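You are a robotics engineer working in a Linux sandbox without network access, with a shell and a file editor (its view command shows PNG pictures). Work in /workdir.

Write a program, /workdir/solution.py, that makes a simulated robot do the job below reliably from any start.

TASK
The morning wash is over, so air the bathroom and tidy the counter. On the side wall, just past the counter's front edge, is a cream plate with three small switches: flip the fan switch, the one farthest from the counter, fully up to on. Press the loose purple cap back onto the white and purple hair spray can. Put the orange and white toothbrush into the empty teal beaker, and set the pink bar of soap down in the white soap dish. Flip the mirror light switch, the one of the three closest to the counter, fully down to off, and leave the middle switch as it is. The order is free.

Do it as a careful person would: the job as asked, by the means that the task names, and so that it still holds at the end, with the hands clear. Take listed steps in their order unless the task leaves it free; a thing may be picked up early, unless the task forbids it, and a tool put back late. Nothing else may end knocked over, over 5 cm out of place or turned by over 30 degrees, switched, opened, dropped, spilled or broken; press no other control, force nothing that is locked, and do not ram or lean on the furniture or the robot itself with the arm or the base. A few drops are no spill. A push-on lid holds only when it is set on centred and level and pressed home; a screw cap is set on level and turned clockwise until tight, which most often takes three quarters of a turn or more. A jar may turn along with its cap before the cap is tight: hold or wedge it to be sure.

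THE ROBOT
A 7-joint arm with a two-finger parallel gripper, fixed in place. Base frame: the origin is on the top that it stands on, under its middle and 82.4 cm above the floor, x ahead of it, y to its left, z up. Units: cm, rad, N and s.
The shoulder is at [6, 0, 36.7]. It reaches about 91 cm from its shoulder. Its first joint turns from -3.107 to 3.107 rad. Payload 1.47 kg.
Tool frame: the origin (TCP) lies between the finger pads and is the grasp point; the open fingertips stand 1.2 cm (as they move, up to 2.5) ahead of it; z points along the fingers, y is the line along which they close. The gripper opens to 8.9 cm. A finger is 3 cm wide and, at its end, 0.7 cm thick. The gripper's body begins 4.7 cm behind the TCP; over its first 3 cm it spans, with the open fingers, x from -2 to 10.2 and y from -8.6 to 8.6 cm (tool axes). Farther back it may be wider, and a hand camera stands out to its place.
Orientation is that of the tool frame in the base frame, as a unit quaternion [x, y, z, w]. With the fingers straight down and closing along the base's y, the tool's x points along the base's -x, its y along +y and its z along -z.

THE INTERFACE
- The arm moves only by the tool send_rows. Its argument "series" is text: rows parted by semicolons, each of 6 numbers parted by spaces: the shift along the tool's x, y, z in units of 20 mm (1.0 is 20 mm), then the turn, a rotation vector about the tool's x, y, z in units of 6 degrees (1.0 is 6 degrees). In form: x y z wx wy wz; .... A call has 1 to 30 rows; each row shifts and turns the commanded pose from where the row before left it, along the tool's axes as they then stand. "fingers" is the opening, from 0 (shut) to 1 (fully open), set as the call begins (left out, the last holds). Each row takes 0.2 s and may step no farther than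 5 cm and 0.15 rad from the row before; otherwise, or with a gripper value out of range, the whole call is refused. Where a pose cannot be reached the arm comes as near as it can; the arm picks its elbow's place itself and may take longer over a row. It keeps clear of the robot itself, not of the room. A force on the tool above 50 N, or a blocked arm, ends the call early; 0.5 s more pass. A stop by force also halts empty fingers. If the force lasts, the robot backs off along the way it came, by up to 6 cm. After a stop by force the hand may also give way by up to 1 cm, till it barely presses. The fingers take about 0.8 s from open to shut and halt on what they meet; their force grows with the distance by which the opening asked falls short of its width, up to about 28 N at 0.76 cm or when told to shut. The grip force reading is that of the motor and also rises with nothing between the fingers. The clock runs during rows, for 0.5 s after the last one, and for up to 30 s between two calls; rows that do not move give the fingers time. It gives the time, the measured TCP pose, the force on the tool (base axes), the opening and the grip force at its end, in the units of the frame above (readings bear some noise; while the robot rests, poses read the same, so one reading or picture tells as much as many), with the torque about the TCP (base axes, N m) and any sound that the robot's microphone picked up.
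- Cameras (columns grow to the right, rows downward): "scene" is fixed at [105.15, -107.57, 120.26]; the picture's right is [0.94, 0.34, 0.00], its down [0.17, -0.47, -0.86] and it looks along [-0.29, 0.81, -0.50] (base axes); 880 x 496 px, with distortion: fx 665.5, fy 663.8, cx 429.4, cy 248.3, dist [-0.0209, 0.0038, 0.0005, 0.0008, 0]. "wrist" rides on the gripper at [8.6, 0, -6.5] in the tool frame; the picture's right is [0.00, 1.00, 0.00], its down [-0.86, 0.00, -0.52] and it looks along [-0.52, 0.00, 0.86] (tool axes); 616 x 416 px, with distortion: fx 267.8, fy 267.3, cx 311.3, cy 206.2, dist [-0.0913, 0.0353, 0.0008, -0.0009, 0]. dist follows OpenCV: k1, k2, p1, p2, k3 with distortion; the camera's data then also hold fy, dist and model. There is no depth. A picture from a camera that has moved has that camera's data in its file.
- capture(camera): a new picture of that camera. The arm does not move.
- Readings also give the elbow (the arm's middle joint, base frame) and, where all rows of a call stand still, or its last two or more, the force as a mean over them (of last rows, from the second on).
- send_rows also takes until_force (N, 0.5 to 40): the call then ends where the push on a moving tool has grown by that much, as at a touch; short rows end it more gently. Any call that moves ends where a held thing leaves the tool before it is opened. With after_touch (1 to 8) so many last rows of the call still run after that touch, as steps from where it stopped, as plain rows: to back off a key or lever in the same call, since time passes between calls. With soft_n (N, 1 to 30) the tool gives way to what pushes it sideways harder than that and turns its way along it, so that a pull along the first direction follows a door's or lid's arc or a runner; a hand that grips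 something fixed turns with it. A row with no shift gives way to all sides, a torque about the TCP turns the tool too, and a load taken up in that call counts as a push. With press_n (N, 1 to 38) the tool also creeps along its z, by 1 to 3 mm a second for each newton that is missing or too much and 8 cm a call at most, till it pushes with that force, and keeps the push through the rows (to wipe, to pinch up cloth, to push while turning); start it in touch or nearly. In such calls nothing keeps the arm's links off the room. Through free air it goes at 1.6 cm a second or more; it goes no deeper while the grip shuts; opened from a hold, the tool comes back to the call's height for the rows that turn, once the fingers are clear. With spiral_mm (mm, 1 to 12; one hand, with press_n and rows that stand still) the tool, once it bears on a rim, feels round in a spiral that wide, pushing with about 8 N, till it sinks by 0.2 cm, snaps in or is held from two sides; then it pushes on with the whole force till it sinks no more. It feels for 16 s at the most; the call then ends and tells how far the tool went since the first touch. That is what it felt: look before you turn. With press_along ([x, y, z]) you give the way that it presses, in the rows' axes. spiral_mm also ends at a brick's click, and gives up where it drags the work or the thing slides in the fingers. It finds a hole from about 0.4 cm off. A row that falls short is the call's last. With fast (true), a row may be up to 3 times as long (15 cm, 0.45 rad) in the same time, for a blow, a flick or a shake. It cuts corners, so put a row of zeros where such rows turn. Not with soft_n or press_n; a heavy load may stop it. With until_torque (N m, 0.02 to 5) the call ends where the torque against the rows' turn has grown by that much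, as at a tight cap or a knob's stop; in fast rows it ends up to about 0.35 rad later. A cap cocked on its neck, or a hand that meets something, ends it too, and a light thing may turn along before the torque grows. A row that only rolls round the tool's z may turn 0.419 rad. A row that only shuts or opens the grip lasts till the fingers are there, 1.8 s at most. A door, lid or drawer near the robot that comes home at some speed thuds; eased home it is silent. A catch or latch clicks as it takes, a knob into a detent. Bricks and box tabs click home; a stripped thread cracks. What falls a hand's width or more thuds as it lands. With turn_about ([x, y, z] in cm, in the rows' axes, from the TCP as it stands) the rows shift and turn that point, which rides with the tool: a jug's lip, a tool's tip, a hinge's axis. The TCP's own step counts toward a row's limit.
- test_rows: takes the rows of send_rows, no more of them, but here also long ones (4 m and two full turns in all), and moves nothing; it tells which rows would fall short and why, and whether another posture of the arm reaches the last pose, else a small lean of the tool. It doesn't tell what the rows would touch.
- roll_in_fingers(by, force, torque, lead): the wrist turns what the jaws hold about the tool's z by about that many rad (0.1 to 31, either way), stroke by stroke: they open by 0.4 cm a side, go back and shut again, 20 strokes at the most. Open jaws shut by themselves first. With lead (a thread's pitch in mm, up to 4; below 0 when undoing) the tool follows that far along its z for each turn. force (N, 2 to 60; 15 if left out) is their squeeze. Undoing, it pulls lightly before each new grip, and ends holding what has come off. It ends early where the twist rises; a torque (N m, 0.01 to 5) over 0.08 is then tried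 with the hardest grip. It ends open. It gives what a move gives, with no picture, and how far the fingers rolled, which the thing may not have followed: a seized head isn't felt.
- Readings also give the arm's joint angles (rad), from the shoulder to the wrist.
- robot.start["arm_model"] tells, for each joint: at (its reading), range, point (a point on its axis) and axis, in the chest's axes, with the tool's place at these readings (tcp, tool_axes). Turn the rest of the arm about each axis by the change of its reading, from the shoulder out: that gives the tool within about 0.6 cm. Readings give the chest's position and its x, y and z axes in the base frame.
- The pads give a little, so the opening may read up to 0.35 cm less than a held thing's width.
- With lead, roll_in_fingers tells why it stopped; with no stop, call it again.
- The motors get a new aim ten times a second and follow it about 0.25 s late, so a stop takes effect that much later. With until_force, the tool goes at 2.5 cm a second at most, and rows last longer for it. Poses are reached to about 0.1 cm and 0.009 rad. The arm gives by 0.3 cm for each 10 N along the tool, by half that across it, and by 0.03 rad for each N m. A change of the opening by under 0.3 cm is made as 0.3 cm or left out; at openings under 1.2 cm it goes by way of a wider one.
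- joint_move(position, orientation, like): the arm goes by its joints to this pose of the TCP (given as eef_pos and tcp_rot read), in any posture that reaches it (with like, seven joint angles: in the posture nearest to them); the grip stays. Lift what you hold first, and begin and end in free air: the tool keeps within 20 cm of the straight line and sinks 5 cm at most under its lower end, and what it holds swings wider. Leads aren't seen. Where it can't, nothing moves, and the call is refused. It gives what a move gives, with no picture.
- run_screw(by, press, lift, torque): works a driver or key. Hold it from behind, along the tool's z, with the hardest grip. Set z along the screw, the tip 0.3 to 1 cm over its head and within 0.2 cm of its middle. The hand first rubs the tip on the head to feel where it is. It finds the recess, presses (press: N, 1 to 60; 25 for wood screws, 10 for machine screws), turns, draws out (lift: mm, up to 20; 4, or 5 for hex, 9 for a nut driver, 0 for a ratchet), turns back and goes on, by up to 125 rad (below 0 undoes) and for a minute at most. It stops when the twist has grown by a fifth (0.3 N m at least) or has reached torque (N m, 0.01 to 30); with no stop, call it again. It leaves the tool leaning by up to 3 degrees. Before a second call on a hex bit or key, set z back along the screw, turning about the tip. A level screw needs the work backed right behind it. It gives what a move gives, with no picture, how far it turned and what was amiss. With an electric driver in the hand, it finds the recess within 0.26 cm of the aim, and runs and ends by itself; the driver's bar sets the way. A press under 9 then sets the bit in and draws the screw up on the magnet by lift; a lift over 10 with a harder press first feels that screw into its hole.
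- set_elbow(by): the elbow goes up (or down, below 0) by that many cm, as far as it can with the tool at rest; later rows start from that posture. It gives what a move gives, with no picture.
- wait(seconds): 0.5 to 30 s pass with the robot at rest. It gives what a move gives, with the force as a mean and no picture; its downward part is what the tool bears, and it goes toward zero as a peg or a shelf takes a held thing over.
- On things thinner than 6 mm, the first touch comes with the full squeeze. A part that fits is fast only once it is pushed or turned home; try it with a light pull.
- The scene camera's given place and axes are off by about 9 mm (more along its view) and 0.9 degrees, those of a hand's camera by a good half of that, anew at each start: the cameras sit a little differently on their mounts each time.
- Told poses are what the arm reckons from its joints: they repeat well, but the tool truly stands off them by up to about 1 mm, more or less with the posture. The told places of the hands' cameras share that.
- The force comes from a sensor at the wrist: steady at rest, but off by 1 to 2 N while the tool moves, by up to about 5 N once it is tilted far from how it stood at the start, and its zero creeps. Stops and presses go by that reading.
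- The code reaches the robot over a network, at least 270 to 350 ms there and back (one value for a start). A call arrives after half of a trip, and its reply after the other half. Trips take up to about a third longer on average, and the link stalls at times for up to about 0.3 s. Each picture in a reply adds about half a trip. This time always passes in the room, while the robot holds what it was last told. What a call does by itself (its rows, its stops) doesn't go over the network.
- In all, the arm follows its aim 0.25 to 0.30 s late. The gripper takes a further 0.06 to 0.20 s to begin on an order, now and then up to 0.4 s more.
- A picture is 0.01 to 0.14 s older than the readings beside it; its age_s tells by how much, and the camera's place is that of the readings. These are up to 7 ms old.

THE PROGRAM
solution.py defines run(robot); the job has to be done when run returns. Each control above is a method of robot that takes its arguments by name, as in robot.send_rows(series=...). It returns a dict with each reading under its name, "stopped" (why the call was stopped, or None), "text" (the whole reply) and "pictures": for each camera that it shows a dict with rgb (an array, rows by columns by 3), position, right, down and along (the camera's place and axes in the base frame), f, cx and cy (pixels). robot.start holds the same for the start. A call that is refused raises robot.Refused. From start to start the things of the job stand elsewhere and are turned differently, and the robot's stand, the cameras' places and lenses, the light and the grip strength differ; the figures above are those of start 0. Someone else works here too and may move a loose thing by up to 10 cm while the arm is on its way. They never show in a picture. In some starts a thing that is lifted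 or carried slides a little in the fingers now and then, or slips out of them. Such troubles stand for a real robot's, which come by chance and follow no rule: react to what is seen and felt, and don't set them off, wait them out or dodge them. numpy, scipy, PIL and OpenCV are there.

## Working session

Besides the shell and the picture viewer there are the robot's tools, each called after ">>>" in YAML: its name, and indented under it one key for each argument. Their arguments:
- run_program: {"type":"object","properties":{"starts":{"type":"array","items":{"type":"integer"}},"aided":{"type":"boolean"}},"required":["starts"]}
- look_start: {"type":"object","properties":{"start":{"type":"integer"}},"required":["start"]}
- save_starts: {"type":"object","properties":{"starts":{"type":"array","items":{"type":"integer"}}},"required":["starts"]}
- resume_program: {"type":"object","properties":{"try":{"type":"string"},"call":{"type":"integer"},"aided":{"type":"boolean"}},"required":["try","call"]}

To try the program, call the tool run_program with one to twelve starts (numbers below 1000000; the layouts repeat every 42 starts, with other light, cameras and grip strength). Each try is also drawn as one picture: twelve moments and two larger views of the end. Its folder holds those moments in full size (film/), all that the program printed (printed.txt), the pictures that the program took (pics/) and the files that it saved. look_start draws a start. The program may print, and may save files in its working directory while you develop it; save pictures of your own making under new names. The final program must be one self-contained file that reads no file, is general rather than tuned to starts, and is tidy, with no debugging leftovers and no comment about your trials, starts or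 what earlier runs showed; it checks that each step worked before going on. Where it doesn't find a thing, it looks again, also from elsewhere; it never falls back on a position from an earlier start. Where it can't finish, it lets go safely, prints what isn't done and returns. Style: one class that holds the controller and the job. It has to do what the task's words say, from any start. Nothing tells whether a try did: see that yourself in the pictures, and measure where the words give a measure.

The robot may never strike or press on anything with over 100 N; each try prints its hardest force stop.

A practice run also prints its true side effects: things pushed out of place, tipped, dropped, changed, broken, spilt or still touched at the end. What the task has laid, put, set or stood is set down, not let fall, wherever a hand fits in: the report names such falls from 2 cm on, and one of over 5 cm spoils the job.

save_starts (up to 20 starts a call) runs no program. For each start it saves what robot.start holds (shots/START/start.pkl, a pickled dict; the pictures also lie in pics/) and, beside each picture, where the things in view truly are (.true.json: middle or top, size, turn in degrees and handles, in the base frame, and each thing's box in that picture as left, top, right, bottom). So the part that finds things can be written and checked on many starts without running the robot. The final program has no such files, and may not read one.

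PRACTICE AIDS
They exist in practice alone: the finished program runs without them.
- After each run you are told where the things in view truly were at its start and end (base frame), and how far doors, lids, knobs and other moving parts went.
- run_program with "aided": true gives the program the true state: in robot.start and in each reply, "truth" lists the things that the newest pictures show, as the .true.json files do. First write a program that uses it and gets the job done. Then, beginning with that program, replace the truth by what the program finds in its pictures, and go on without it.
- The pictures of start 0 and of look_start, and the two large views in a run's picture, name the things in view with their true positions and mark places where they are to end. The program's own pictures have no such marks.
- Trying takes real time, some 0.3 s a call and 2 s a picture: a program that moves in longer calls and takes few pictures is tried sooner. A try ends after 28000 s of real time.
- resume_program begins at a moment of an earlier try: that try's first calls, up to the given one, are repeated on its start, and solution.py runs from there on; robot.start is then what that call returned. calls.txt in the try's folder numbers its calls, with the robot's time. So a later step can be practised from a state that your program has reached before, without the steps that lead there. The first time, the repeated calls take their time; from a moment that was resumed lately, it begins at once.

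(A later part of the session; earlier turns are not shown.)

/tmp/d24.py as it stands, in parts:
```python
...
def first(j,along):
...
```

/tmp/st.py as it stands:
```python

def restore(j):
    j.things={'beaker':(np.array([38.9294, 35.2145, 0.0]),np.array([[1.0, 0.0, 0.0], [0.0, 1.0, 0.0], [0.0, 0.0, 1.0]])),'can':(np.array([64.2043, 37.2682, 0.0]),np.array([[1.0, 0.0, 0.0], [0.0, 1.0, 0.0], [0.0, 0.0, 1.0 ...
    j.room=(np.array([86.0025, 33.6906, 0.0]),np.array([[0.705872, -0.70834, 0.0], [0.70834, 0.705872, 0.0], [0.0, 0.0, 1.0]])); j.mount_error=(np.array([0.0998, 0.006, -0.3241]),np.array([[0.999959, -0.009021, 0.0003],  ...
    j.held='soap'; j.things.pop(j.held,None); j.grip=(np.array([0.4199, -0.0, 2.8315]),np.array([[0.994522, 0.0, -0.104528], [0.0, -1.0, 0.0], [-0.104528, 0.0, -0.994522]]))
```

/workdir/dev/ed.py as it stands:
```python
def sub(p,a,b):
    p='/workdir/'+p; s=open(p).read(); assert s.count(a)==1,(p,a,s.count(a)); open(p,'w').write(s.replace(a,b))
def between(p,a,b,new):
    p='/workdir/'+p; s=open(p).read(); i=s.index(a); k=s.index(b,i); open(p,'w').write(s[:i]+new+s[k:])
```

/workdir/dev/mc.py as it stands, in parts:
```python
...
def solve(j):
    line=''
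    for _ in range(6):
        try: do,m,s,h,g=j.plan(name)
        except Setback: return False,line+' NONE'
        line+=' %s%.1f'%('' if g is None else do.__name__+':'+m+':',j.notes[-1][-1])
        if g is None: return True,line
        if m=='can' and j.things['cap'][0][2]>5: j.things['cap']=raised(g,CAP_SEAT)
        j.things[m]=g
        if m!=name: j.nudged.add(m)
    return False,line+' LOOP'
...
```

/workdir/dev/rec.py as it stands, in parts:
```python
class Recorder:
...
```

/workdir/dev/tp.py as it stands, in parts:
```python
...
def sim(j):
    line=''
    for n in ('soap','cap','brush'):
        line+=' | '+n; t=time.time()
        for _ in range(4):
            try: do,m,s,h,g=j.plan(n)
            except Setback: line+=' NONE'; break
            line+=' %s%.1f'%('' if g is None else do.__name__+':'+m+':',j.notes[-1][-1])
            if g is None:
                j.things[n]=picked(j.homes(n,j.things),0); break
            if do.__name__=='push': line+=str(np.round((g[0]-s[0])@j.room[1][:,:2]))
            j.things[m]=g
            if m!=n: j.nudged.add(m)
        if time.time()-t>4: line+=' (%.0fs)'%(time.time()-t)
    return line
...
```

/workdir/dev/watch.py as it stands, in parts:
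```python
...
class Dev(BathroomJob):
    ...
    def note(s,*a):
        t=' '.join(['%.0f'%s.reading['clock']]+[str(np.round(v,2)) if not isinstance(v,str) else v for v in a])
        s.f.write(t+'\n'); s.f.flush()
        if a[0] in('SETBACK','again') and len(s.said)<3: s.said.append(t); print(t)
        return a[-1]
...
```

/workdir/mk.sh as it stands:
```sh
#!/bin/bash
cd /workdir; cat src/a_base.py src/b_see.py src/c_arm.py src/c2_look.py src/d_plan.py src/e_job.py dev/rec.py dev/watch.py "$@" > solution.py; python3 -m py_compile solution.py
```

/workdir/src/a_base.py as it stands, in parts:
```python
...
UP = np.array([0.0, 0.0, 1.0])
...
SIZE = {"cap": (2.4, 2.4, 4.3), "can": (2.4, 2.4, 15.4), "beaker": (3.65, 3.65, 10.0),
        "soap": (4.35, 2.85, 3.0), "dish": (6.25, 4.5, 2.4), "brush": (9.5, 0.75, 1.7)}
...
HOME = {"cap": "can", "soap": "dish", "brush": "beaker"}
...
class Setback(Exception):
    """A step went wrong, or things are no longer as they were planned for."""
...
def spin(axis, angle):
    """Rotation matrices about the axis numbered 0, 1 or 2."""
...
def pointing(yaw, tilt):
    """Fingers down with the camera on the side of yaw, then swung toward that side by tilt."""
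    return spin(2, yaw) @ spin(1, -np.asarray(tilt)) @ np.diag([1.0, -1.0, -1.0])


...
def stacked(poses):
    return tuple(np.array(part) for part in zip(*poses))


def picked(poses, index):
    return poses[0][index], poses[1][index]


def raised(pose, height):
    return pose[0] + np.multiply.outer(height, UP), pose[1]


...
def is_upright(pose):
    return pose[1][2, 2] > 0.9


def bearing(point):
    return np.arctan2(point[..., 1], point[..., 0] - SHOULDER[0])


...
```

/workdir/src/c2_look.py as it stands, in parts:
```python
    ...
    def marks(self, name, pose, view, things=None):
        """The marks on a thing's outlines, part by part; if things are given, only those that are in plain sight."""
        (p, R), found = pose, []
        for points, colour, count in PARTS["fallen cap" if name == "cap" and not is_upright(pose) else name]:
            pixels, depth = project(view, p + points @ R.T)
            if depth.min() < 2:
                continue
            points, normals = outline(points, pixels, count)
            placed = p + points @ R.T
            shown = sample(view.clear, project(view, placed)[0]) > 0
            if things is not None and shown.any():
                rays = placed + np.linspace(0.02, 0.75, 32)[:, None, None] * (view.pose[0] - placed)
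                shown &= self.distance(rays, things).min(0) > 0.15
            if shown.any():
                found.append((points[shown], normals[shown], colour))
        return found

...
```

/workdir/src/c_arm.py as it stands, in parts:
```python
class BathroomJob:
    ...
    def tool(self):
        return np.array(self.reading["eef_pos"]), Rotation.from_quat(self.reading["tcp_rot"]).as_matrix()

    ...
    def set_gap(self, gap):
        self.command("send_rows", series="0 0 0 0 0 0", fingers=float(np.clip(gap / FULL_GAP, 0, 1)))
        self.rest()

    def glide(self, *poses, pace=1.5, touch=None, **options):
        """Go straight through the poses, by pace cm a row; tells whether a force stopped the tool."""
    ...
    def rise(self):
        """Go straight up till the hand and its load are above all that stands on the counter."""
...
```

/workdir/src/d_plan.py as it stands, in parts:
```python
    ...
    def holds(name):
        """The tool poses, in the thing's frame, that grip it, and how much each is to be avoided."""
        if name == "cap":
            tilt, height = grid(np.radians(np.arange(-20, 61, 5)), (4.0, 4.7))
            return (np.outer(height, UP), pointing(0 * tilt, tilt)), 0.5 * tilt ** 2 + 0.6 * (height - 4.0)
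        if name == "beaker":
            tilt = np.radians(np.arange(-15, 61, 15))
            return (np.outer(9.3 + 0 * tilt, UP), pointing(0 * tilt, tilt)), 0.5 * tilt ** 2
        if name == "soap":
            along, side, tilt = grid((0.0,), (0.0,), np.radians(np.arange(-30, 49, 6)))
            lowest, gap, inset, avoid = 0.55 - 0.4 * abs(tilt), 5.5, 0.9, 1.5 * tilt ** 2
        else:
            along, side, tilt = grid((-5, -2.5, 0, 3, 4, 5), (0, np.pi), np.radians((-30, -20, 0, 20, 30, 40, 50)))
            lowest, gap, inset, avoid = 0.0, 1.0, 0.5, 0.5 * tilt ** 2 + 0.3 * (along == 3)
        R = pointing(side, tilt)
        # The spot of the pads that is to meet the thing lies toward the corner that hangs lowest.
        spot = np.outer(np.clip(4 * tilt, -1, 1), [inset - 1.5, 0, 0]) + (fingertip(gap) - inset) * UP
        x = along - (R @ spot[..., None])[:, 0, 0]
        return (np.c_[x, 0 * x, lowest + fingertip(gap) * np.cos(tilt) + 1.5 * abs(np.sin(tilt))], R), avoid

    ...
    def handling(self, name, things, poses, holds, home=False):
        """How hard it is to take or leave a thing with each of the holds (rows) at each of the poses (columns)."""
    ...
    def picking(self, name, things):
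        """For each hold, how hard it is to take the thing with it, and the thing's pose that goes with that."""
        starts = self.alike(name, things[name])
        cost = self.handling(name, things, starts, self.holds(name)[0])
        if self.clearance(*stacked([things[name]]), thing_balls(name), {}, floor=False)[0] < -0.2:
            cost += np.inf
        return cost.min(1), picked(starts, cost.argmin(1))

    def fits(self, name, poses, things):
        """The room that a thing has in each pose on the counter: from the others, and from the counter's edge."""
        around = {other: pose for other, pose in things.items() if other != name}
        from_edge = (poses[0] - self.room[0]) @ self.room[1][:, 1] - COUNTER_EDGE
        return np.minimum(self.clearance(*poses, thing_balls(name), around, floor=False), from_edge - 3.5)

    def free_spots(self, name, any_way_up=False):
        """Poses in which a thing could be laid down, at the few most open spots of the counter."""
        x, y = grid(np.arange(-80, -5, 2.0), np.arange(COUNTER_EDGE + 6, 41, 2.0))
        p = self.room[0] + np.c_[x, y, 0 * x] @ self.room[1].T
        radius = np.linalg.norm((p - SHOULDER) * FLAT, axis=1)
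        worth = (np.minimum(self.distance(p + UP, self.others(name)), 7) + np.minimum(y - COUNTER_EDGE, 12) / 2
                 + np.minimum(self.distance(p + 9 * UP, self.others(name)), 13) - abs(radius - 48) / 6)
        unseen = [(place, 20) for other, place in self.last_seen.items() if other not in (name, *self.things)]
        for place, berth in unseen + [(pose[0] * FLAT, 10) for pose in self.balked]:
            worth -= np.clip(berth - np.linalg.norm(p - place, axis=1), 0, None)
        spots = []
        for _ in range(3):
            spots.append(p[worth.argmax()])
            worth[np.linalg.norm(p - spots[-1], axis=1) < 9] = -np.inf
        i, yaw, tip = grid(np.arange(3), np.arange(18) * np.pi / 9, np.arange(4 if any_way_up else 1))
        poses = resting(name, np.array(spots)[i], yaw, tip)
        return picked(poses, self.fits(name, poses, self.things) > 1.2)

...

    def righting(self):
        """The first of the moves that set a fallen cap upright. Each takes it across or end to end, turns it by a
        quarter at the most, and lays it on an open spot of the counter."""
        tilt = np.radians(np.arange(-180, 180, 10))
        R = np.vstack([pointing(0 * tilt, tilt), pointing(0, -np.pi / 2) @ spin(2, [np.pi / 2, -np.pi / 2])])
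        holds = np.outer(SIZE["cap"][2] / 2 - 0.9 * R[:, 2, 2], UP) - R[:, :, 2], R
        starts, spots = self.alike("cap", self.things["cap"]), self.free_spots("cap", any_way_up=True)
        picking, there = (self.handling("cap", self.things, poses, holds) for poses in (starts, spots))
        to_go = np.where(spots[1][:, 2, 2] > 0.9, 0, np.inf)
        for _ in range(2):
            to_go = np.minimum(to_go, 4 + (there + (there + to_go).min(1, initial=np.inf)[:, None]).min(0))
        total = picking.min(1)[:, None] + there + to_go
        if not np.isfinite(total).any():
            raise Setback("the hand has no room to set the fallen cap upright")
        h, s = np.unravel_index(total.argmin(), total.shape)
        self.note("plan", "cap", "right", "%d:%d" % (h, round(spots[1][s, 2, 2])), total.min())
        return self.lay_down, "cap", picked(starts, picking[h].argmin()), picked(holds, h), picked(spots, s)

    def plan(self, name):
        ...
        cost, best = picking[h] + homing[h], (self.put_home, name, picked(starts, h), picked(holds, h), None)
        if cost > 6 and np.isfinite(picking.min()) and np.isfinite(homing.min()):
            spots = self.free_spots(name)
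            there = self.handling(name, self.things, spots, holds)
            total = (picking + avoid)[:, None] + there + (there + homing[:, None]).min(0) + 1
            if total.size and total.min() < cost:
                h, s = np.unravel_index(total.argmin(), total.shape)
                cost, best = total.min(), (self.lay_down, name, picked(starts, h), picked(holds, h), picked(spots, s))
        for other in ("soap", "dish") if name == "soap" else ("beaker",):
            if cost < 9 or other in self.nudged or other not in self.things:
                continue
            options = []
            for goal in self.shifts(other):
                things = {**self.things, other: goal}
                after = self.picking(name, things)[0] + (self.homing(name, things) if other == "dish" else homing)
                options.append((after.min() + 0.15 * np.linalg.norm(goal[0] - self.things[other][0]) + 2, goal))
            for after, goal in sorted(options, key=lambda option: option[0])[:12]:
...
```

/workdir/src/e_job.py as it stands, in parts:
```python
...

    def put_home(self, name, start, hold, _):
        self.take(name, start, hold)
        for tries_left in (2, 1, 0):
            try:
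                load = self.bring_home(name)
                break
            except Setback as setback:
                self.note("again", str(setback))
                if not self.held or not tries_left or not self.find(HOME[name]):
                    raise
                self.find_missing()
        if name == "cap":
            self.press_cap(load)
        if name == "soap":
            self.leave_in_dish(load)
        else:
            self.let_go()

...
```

View /workdir/view/a.png

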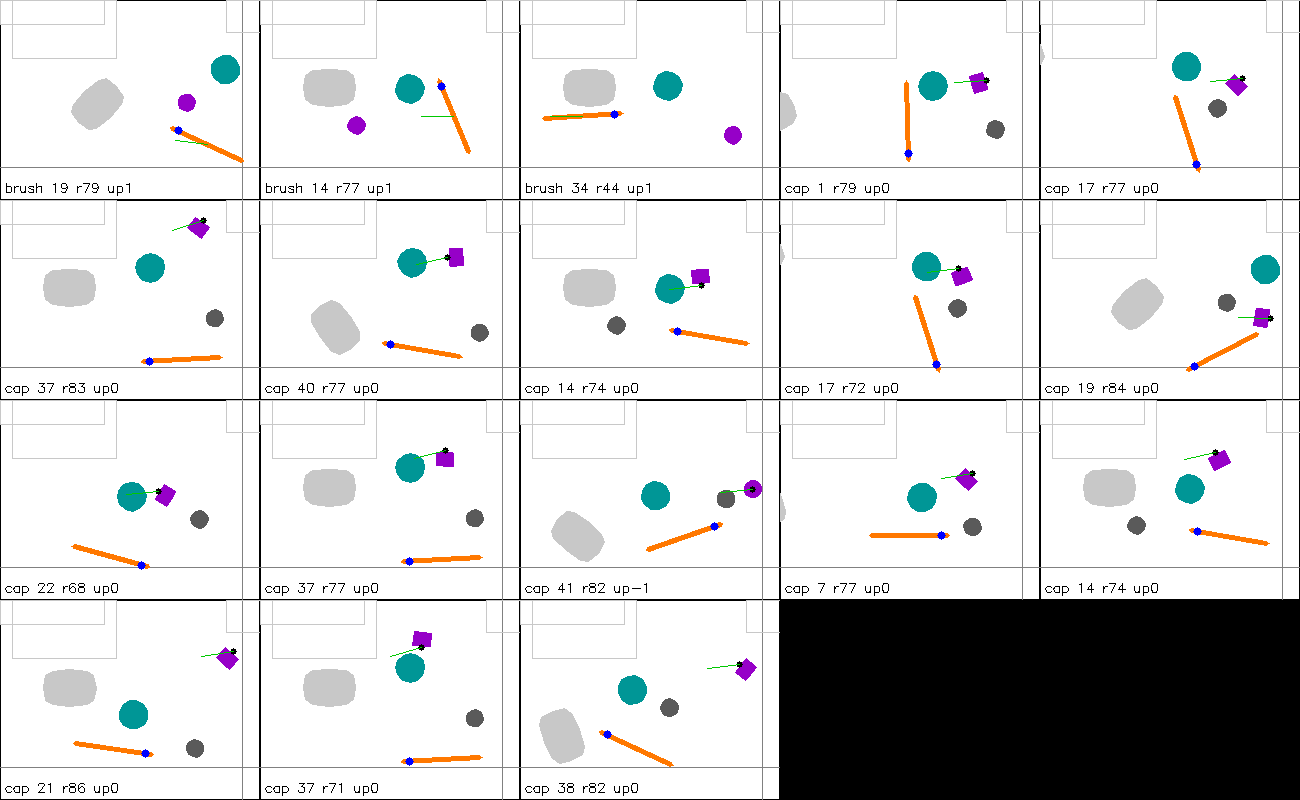

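```bash
cd /workdir; cat > /tmp/e.py <<'EOF'
import sys; sys.path.insert(0,'dev')
from ed import *
sub('src/a_base.py','''def bearing(point):''','''def kind_of(name, pose):
    """A cap that isn't upright is seen and handled in ways of its own."""
    return "fallen cap" if name == "cap" and not is_upright(pose) else name


def bearing(point):''')
sub('src/c2_look.py','PARTS["fallen cap" if name == "cap" and not is_upright(pose) else name]','PARTS[kind_of(name, pose)]')
sub('src/d_plan.py','''        if name == "beaker":
            tilt = np.radians(np.arange(-15''','''        if name == "fallen cap":
            tilt = np.radians(np.arange(-180, 180, 10))
            R = np.vstack([pointing(0 * tilt, tilt), pointing(0, -np.pi / 2) @ spin(2, [np.pi / 2, -np.pi / 2])])
            return (np.outer(SIZE["cap"][2] / 2 - 0.9 * R[:, 2, 2], UP) - R[:, :, 2], R), np.zeros(len(R))
        if name == "beaker":
            tilt = np.radians(np.arange(-15''')
sub('src/d_plan.py','cost = self.handling(name, things, starts, self.holds(name)[0])','cost = self.handling(name, things, starts, self.holds(kind_of(name, things[name]))[0])')
between('src/d_plan.py','    def righting(self','        for other in ("soap", "dish")','''    def righting(self, holds):
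        """For each hold on a fallen cap, how hard it is to get it upright, and the pose to lay it down in first.

        Each move takes it across or end to end, and turns it over by a quarter at the most.
        """
        spots = self.free_spots("cap", any_way_up=True)
        there = self.handling("cap", self.things, spots, holds)
        to_go = np.where(spots[1][:, 2, 2] > 0.9, 0, np.inf)
        for _ in range(2):
            to_go = np.minimum(to_go, 4 + (there + (there + to_go).min(1)[:, None]).min(0))
        return (there + to_go).min(1), picked(spots, (there + to_go).argmin(1))

    def plan(self, name):
        """The next move toward putting a thing away, as (what to do, to which thing, its pose, the hold, the goal).

        Where the thing or its home is hemmed in, the move only makes room.
        """
        fallen = kind_of(name, self.things[name]) != name
        holds, avoid = self.holds(kind_of(name, self.things[name]))
        picking, starts = self.picking(name, self.things)
        homing, goals = self.righting(holds) if fallen else (self.homing(name, self.things), None)
        h = (picking + homing).argmin()
        cost, best = picking[h] + homing[h], (self.put_home, name, picked(starts, h), picked(holds, h))
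        if fallen:
            best = self.lay_down, *best[1:], picked(goals, h)
        elif cost > 6 and np.isfinite(picking.min()) and np.isfinite(homing.min()):
            spots = self.free_spots(name)
            there = self.handling(name, self.things, spots, holds)
            total = (picking + avoid)[:, None] + there + (there + homing[:, None]).min(0) + 1
            if total.min() < cost:
                h, s = np.unravel_index(total.argmin(), total.shape)
                cost, best = total.min(), (self.lay_down, name, picked(starts, h), picked(holds, h), picked(spots, s))
''')
sub('src/d_plan.py','''        return picked(poses, self.fits(name, poses, self.things) > 1.2)''','''        room = self.fits(name, poses, self.things)
        if room.max() <= 1.2:
            raise Setback(f"there is no free spot for the {name}")
        return picked(poses, room > 1.2)''')
sub('src/e_job.py','def put_home(self, name, start, hold, _):','def put_home(self, name, start, hold):')
sub('dev/tp.py','try: do,m,s,h,g=j.plan(n)','try: do,m,s,h,g=(*j.plan(n),None)[:5]')
sub('dev/mc.py','try: do,m,s,h,g=j.plan(name)','try: do,m,s,h,g=(*j.plan(name),None)[:5]')
EOF
python3 /tmp/e.py && ./mk.sh; sed -n '/def plan/,/def shifting/p' src/d_plan.py | tail -24; (python3 dev/tp.py > /tmp/tp.txt & python3 dev/mc.py cap 126 1; wait); grep -c NONE /tmp/tp.txt; grep ":" /tmp/tp.txt
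```

```text
            there = self.handling(name, self.things, spots, holds)
            total = (picking + avoid)[:, None] + there + (there + homing[:, None]).min(0) + 1
            if total.min() < cost:
                h, s = np.unravel_index(total.argmin(), total.shape)
                cost, best = total.min(), (self.lay_down, name, picked(starts, h), picked(holds, h), picked(spots, s))
        for other in ("soap", "dish") if name == "soap" else ("beaker",):
            if cost < 9 or other in self.nudged or other not in self.things:
                continue
            options = []
            for goal in self.shifts(other):
                things = {**self.things, other: goal}
                after = self.picking(name, things)[0] + (self.homing(name, things) if other == "dish" else homing)
                options.append((after.min() + 0.15 * np.linalg.norm(goal[0] - self.things[other][0]) + 2, goal))
            for after, goal in sorted(options, key=lambda option: option[0])[:12]:
                if after < cost:
                    extra, move = self.shifting(other, goal)
                    if after + extra < cost:
                        cost, best = after + extra, move
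        self.note("plan", name, best[0].__name__, best[1], cost)
        if not np.isfinite(cost):
            raise Setback(f"the hand has no room to bring the {name} to the {HOME[name]}")
        return best

    def shifting(self, name, goal):
cap ok 122 of 126 516s {'lay_down:cap lay_down:cap': 77, 'slide:beaker lay_down:cap': 4, 'lay_down:cap': 22, 'slide:beaker lay_down:cap lay_down:cap': 14, '': 4, 'lay_down:cap lay_down:cap lay_down:cap': 4, 'slide:beaker lay_down:cap lay_down:cap lay_down:cap': 1}
0
 1 | soap 0.7 | cap lay_down:cap:3.2 0.2 | brush 0.3
 6 | soap 1.0 | cap 0.3 | brush lay_down:brush:4.3 0.7
 7 | soap 1.0 | cap 0.1 | brush lay_down:brush:1.4 0.4
 9 | soap 3.3 | cap 0.2 | brush lay_down:brush:1.6 0.2
10 | soap push:soap:9.2[11.  5.] 2.8 | cap 0.9 | brush 0.3
11 | soap push:soap:7.4[ -5. -11.] 2.2 | cap 0.4 | brush 1.2
12 | soap 2.8 | cap 1.5 | brush lay_down:brush:2.0 0.7
14 | soap push:soap:6.8[  5. -11.] 0.3 | cap 2.0 | brush 1.4
17 | soap lay_down:soap:8.1 1.4 | cap 1.5 | brush 0.5
18 | soap 1.4 | cap 0.0 | brush lay_down:brush:3.2 0.8
20 | soap push:soap:5.2[-2. -5.] 1.2 | cap 0.0 | brush lay_down:brush:1.5 0.4
21 | soap 1.1 | cap 0.0 | brush lay_down:brush:1.4 0.3
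22 | soap push:dish:5.0[3. 3.] 2.0 | cap 0.1 | brush 0.6
26 | soap push:soap:8.4[ 8. -0.] 3.1 | cap 0.0 | brush 0.7
32 | soap lay_down:soap:5.5 0.4 | cap 2.3 | brush 0.4
34 | soap 0.9 | cap lay_down:cap:3.3 0.2 | brush 0.3
36 | soap 1.1 | cap lay_down:cap:2.0 0.2 | brush 0.4
37 | soap 0.4 | cap lay_down:cap:4.8 0.2 | brush 0.5
39 | soap push:soap:5.5[-2. -5.] 1.1 | cap 0.0 | brush 1.2
40 | soap push:soap:6.2[  5. -11.] 0.4 | cap lay_down:cap:4.9 0.2 | brush 0.5
41 | soap push:soap:4.9[6. 6.] 0.5 | cap 0.5 | brush 1.3
```

```bash
cd /workdir; cat > dev/inject.py <<'EOF'

# practice only: injected troubles
CHOICE={'soap':['drop','drop','slide','home'],'cap':['drop','drop','drop','drop','slide','home'],'brush':['drop','drop','slide','home']}
class Inj(Dev):
    def flip(s,*a): pass
    def take(s,name,start,hold):
        Dev.take(s,name,start,hold); kind=s.todo.get(name); rng=s.rng
        if kind=='drop':
            del s.todo[name]; s.glide(raised(s.tool,3),pace=.5); s.glide(raised(s.tool,rng.uniform(3,15)))
            p,R=s.tool
            if name=='cap':
                s.rise(); p,R=s.tool; s.glide((p,R@spin(1,rng.choice([-1,1])*rng.uniform(.4,.7))))
            s.note('INJ drop',name,s.tool[0][2]); s.robot.send_rows(series='0 0 0 0 0 0; 0 0 0 0 0 0',fingers=min(1,(s.gap+1.5)/8.9)); s.robot.wait(seconds=.5); s.set_gap(0)
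    def bring_home(s,name):
        kind=s.todo.get(name); rng=s.rng
        if kind=='slide':
            del s.todo[name]; d=rng.uniform(.8,1.5); s.note('INJ slide',name,d)
            s.grip=(s.grip[0]+d*(s.grip[1][:,0]*1.5 if name=='brush' else s.tool[1][2]),s.grip[1])
        if kind=='home':
            del s.todo[name]; h=HOME[name]; p,R=s.things[h]
            for _ in range(200):
                P=(p+rng.uniform(3,9)*spin(2,rng.uniform(0,6.28))[:,0],R)
                if s.fits(h,stacked([P]),s.things)[0]>1: s.things[h]=P; s.note('INJ home',h,P[0]-p); break
        return Dev.bring_home(s,name)
def run(robot):
    j=Inj(Recorder(robot)); j.said=[0]*3
    j.rng=np.random.default_rng(int(abs(np.sum(robot.start['joint angles']))*1e4)+SEED); j.todo={k:j.rng.choice(v) for k,v in CHOICE.items()}; print(*j.todo.values())
    try: j.run()
    finally: pickle.dump(j.log,open('log.pkl','wb'))
SEED=0
EOF
./mk.sh dev/inject.py; cat dev/st.py
```

```text
import sys,glob,re,numpy as np,collections
np.set_printoptions(precision=2,suppress=True,linewidth=170)
A=collections.defaultdict(list)
def nums(s): return [float(x) for x in re.findall(r'-?\d+\.?\d*(?:e-?\d+)?',s)]
for r in sorted(d for a in sys.argv[1:] for d in glob.glob(f'/workdir/runs/{a}_*')):
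    ev=[]; nm=r.split('start')[1]; held=None; last={}
    for l in open(r+'/notes.txt'):
        w=l.split(); k=w[1]; add=lambda key,v:A[key].append((v,nm))
        if k in('SETBACK','again','no'): ev.append(w[0]+' '+' '.join(w[2:])[:45])
        if k=='rim': ev.append('rim%s'%w[2])
        if k=='plan': held=w[2]; ev+=[w[3]+':'+w[4]]*(w[3]!='put_home'); add('cost',float(w[5]))
        if k in('off','gap','touch','down'): add(k+' '+held,float(w[2]))
        if k in('weight','relief','teal','stretch'): add(k,float(w[2]))
        if k=='orange' and float(w[2])>0: add(k,float(w[2]))
        if k=='in': add('indish+' if float(w[3])>.5 else 'indish-',float(w[3]))
        if k=='lever': v=nums(l)[1:]; add('plate q',v[0]); add('lever',abs(v[2]-v[3]))
        if k=='room': v=nums(l)[1:]; add('room len',v[0]); add('room q',v[1])
        if k=='search': add('search %s %s %s'%(w[2],w[3],'+' if float(w[4])>.62 else '-'),float(w[4]))
        if k=='look' and float(w[4])>.35: add('look %s %s'%(w[2],'+' if float(w[3])>.3 else '-'),float(w[3]))
        if k=='T' and w[2]=='room': v=nums(l)[1:]; add('roomerr',max(map(abs,v[:3]))); add('roomyaw',abs(v[3]))
        if k=='T' and w[2]=='err' and 'survey' not in last:
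            last['survey']=1; add('found',(len(w)-3)/2)
            for a,b in zip(w[3::2],w[4::2]): add('err '+a,float(b))
        if k=='T' and w[2]=='held': v=nums(l)[1:]+[0]; add('slide '+w[3],np.linalg.norm(v[:3])); add('tiltslide '+w[3],abs(v[3]))
        if k=='T' and w[2]=='MOVED':
            v=nums(l)[1:]
            if np.hypot(*v[:2])>2.5 and abs(v[2])<1: ev.append('%s MOVED %s %.0f@%.0f'%(w[0],w[3],np.hypot(*v[:2]),np.linalg.norm(v[4:7])))
            if w[3]=='cap' and v[3]>10 or w[3]=='soap' and v[3]>3: ev.append('%s TILT %s %.0f'%(w[0],w[3],v[3]))
            if w[3]=='brush' and v[3]>20: add('brush tilt',v[3])
    n=open(r+'/trace.txt').read().count('REFUSED'); ev+=['refused%d'%n]*(n>0)
    if ev: print(nm,'; '.join(ev))
for k in sorted(A):
    v=sorted(A[k]); print('%s n%d: %.2f(%s) %.2f .. %.2f .. %.2f %.2f(%s)'%(k,len(v),*v[0],v[min(1,len(v)-1)][0],v[len(v)//2][0],v[max(-2,-len(v))][0],*v[-1]),end=' | ')
```

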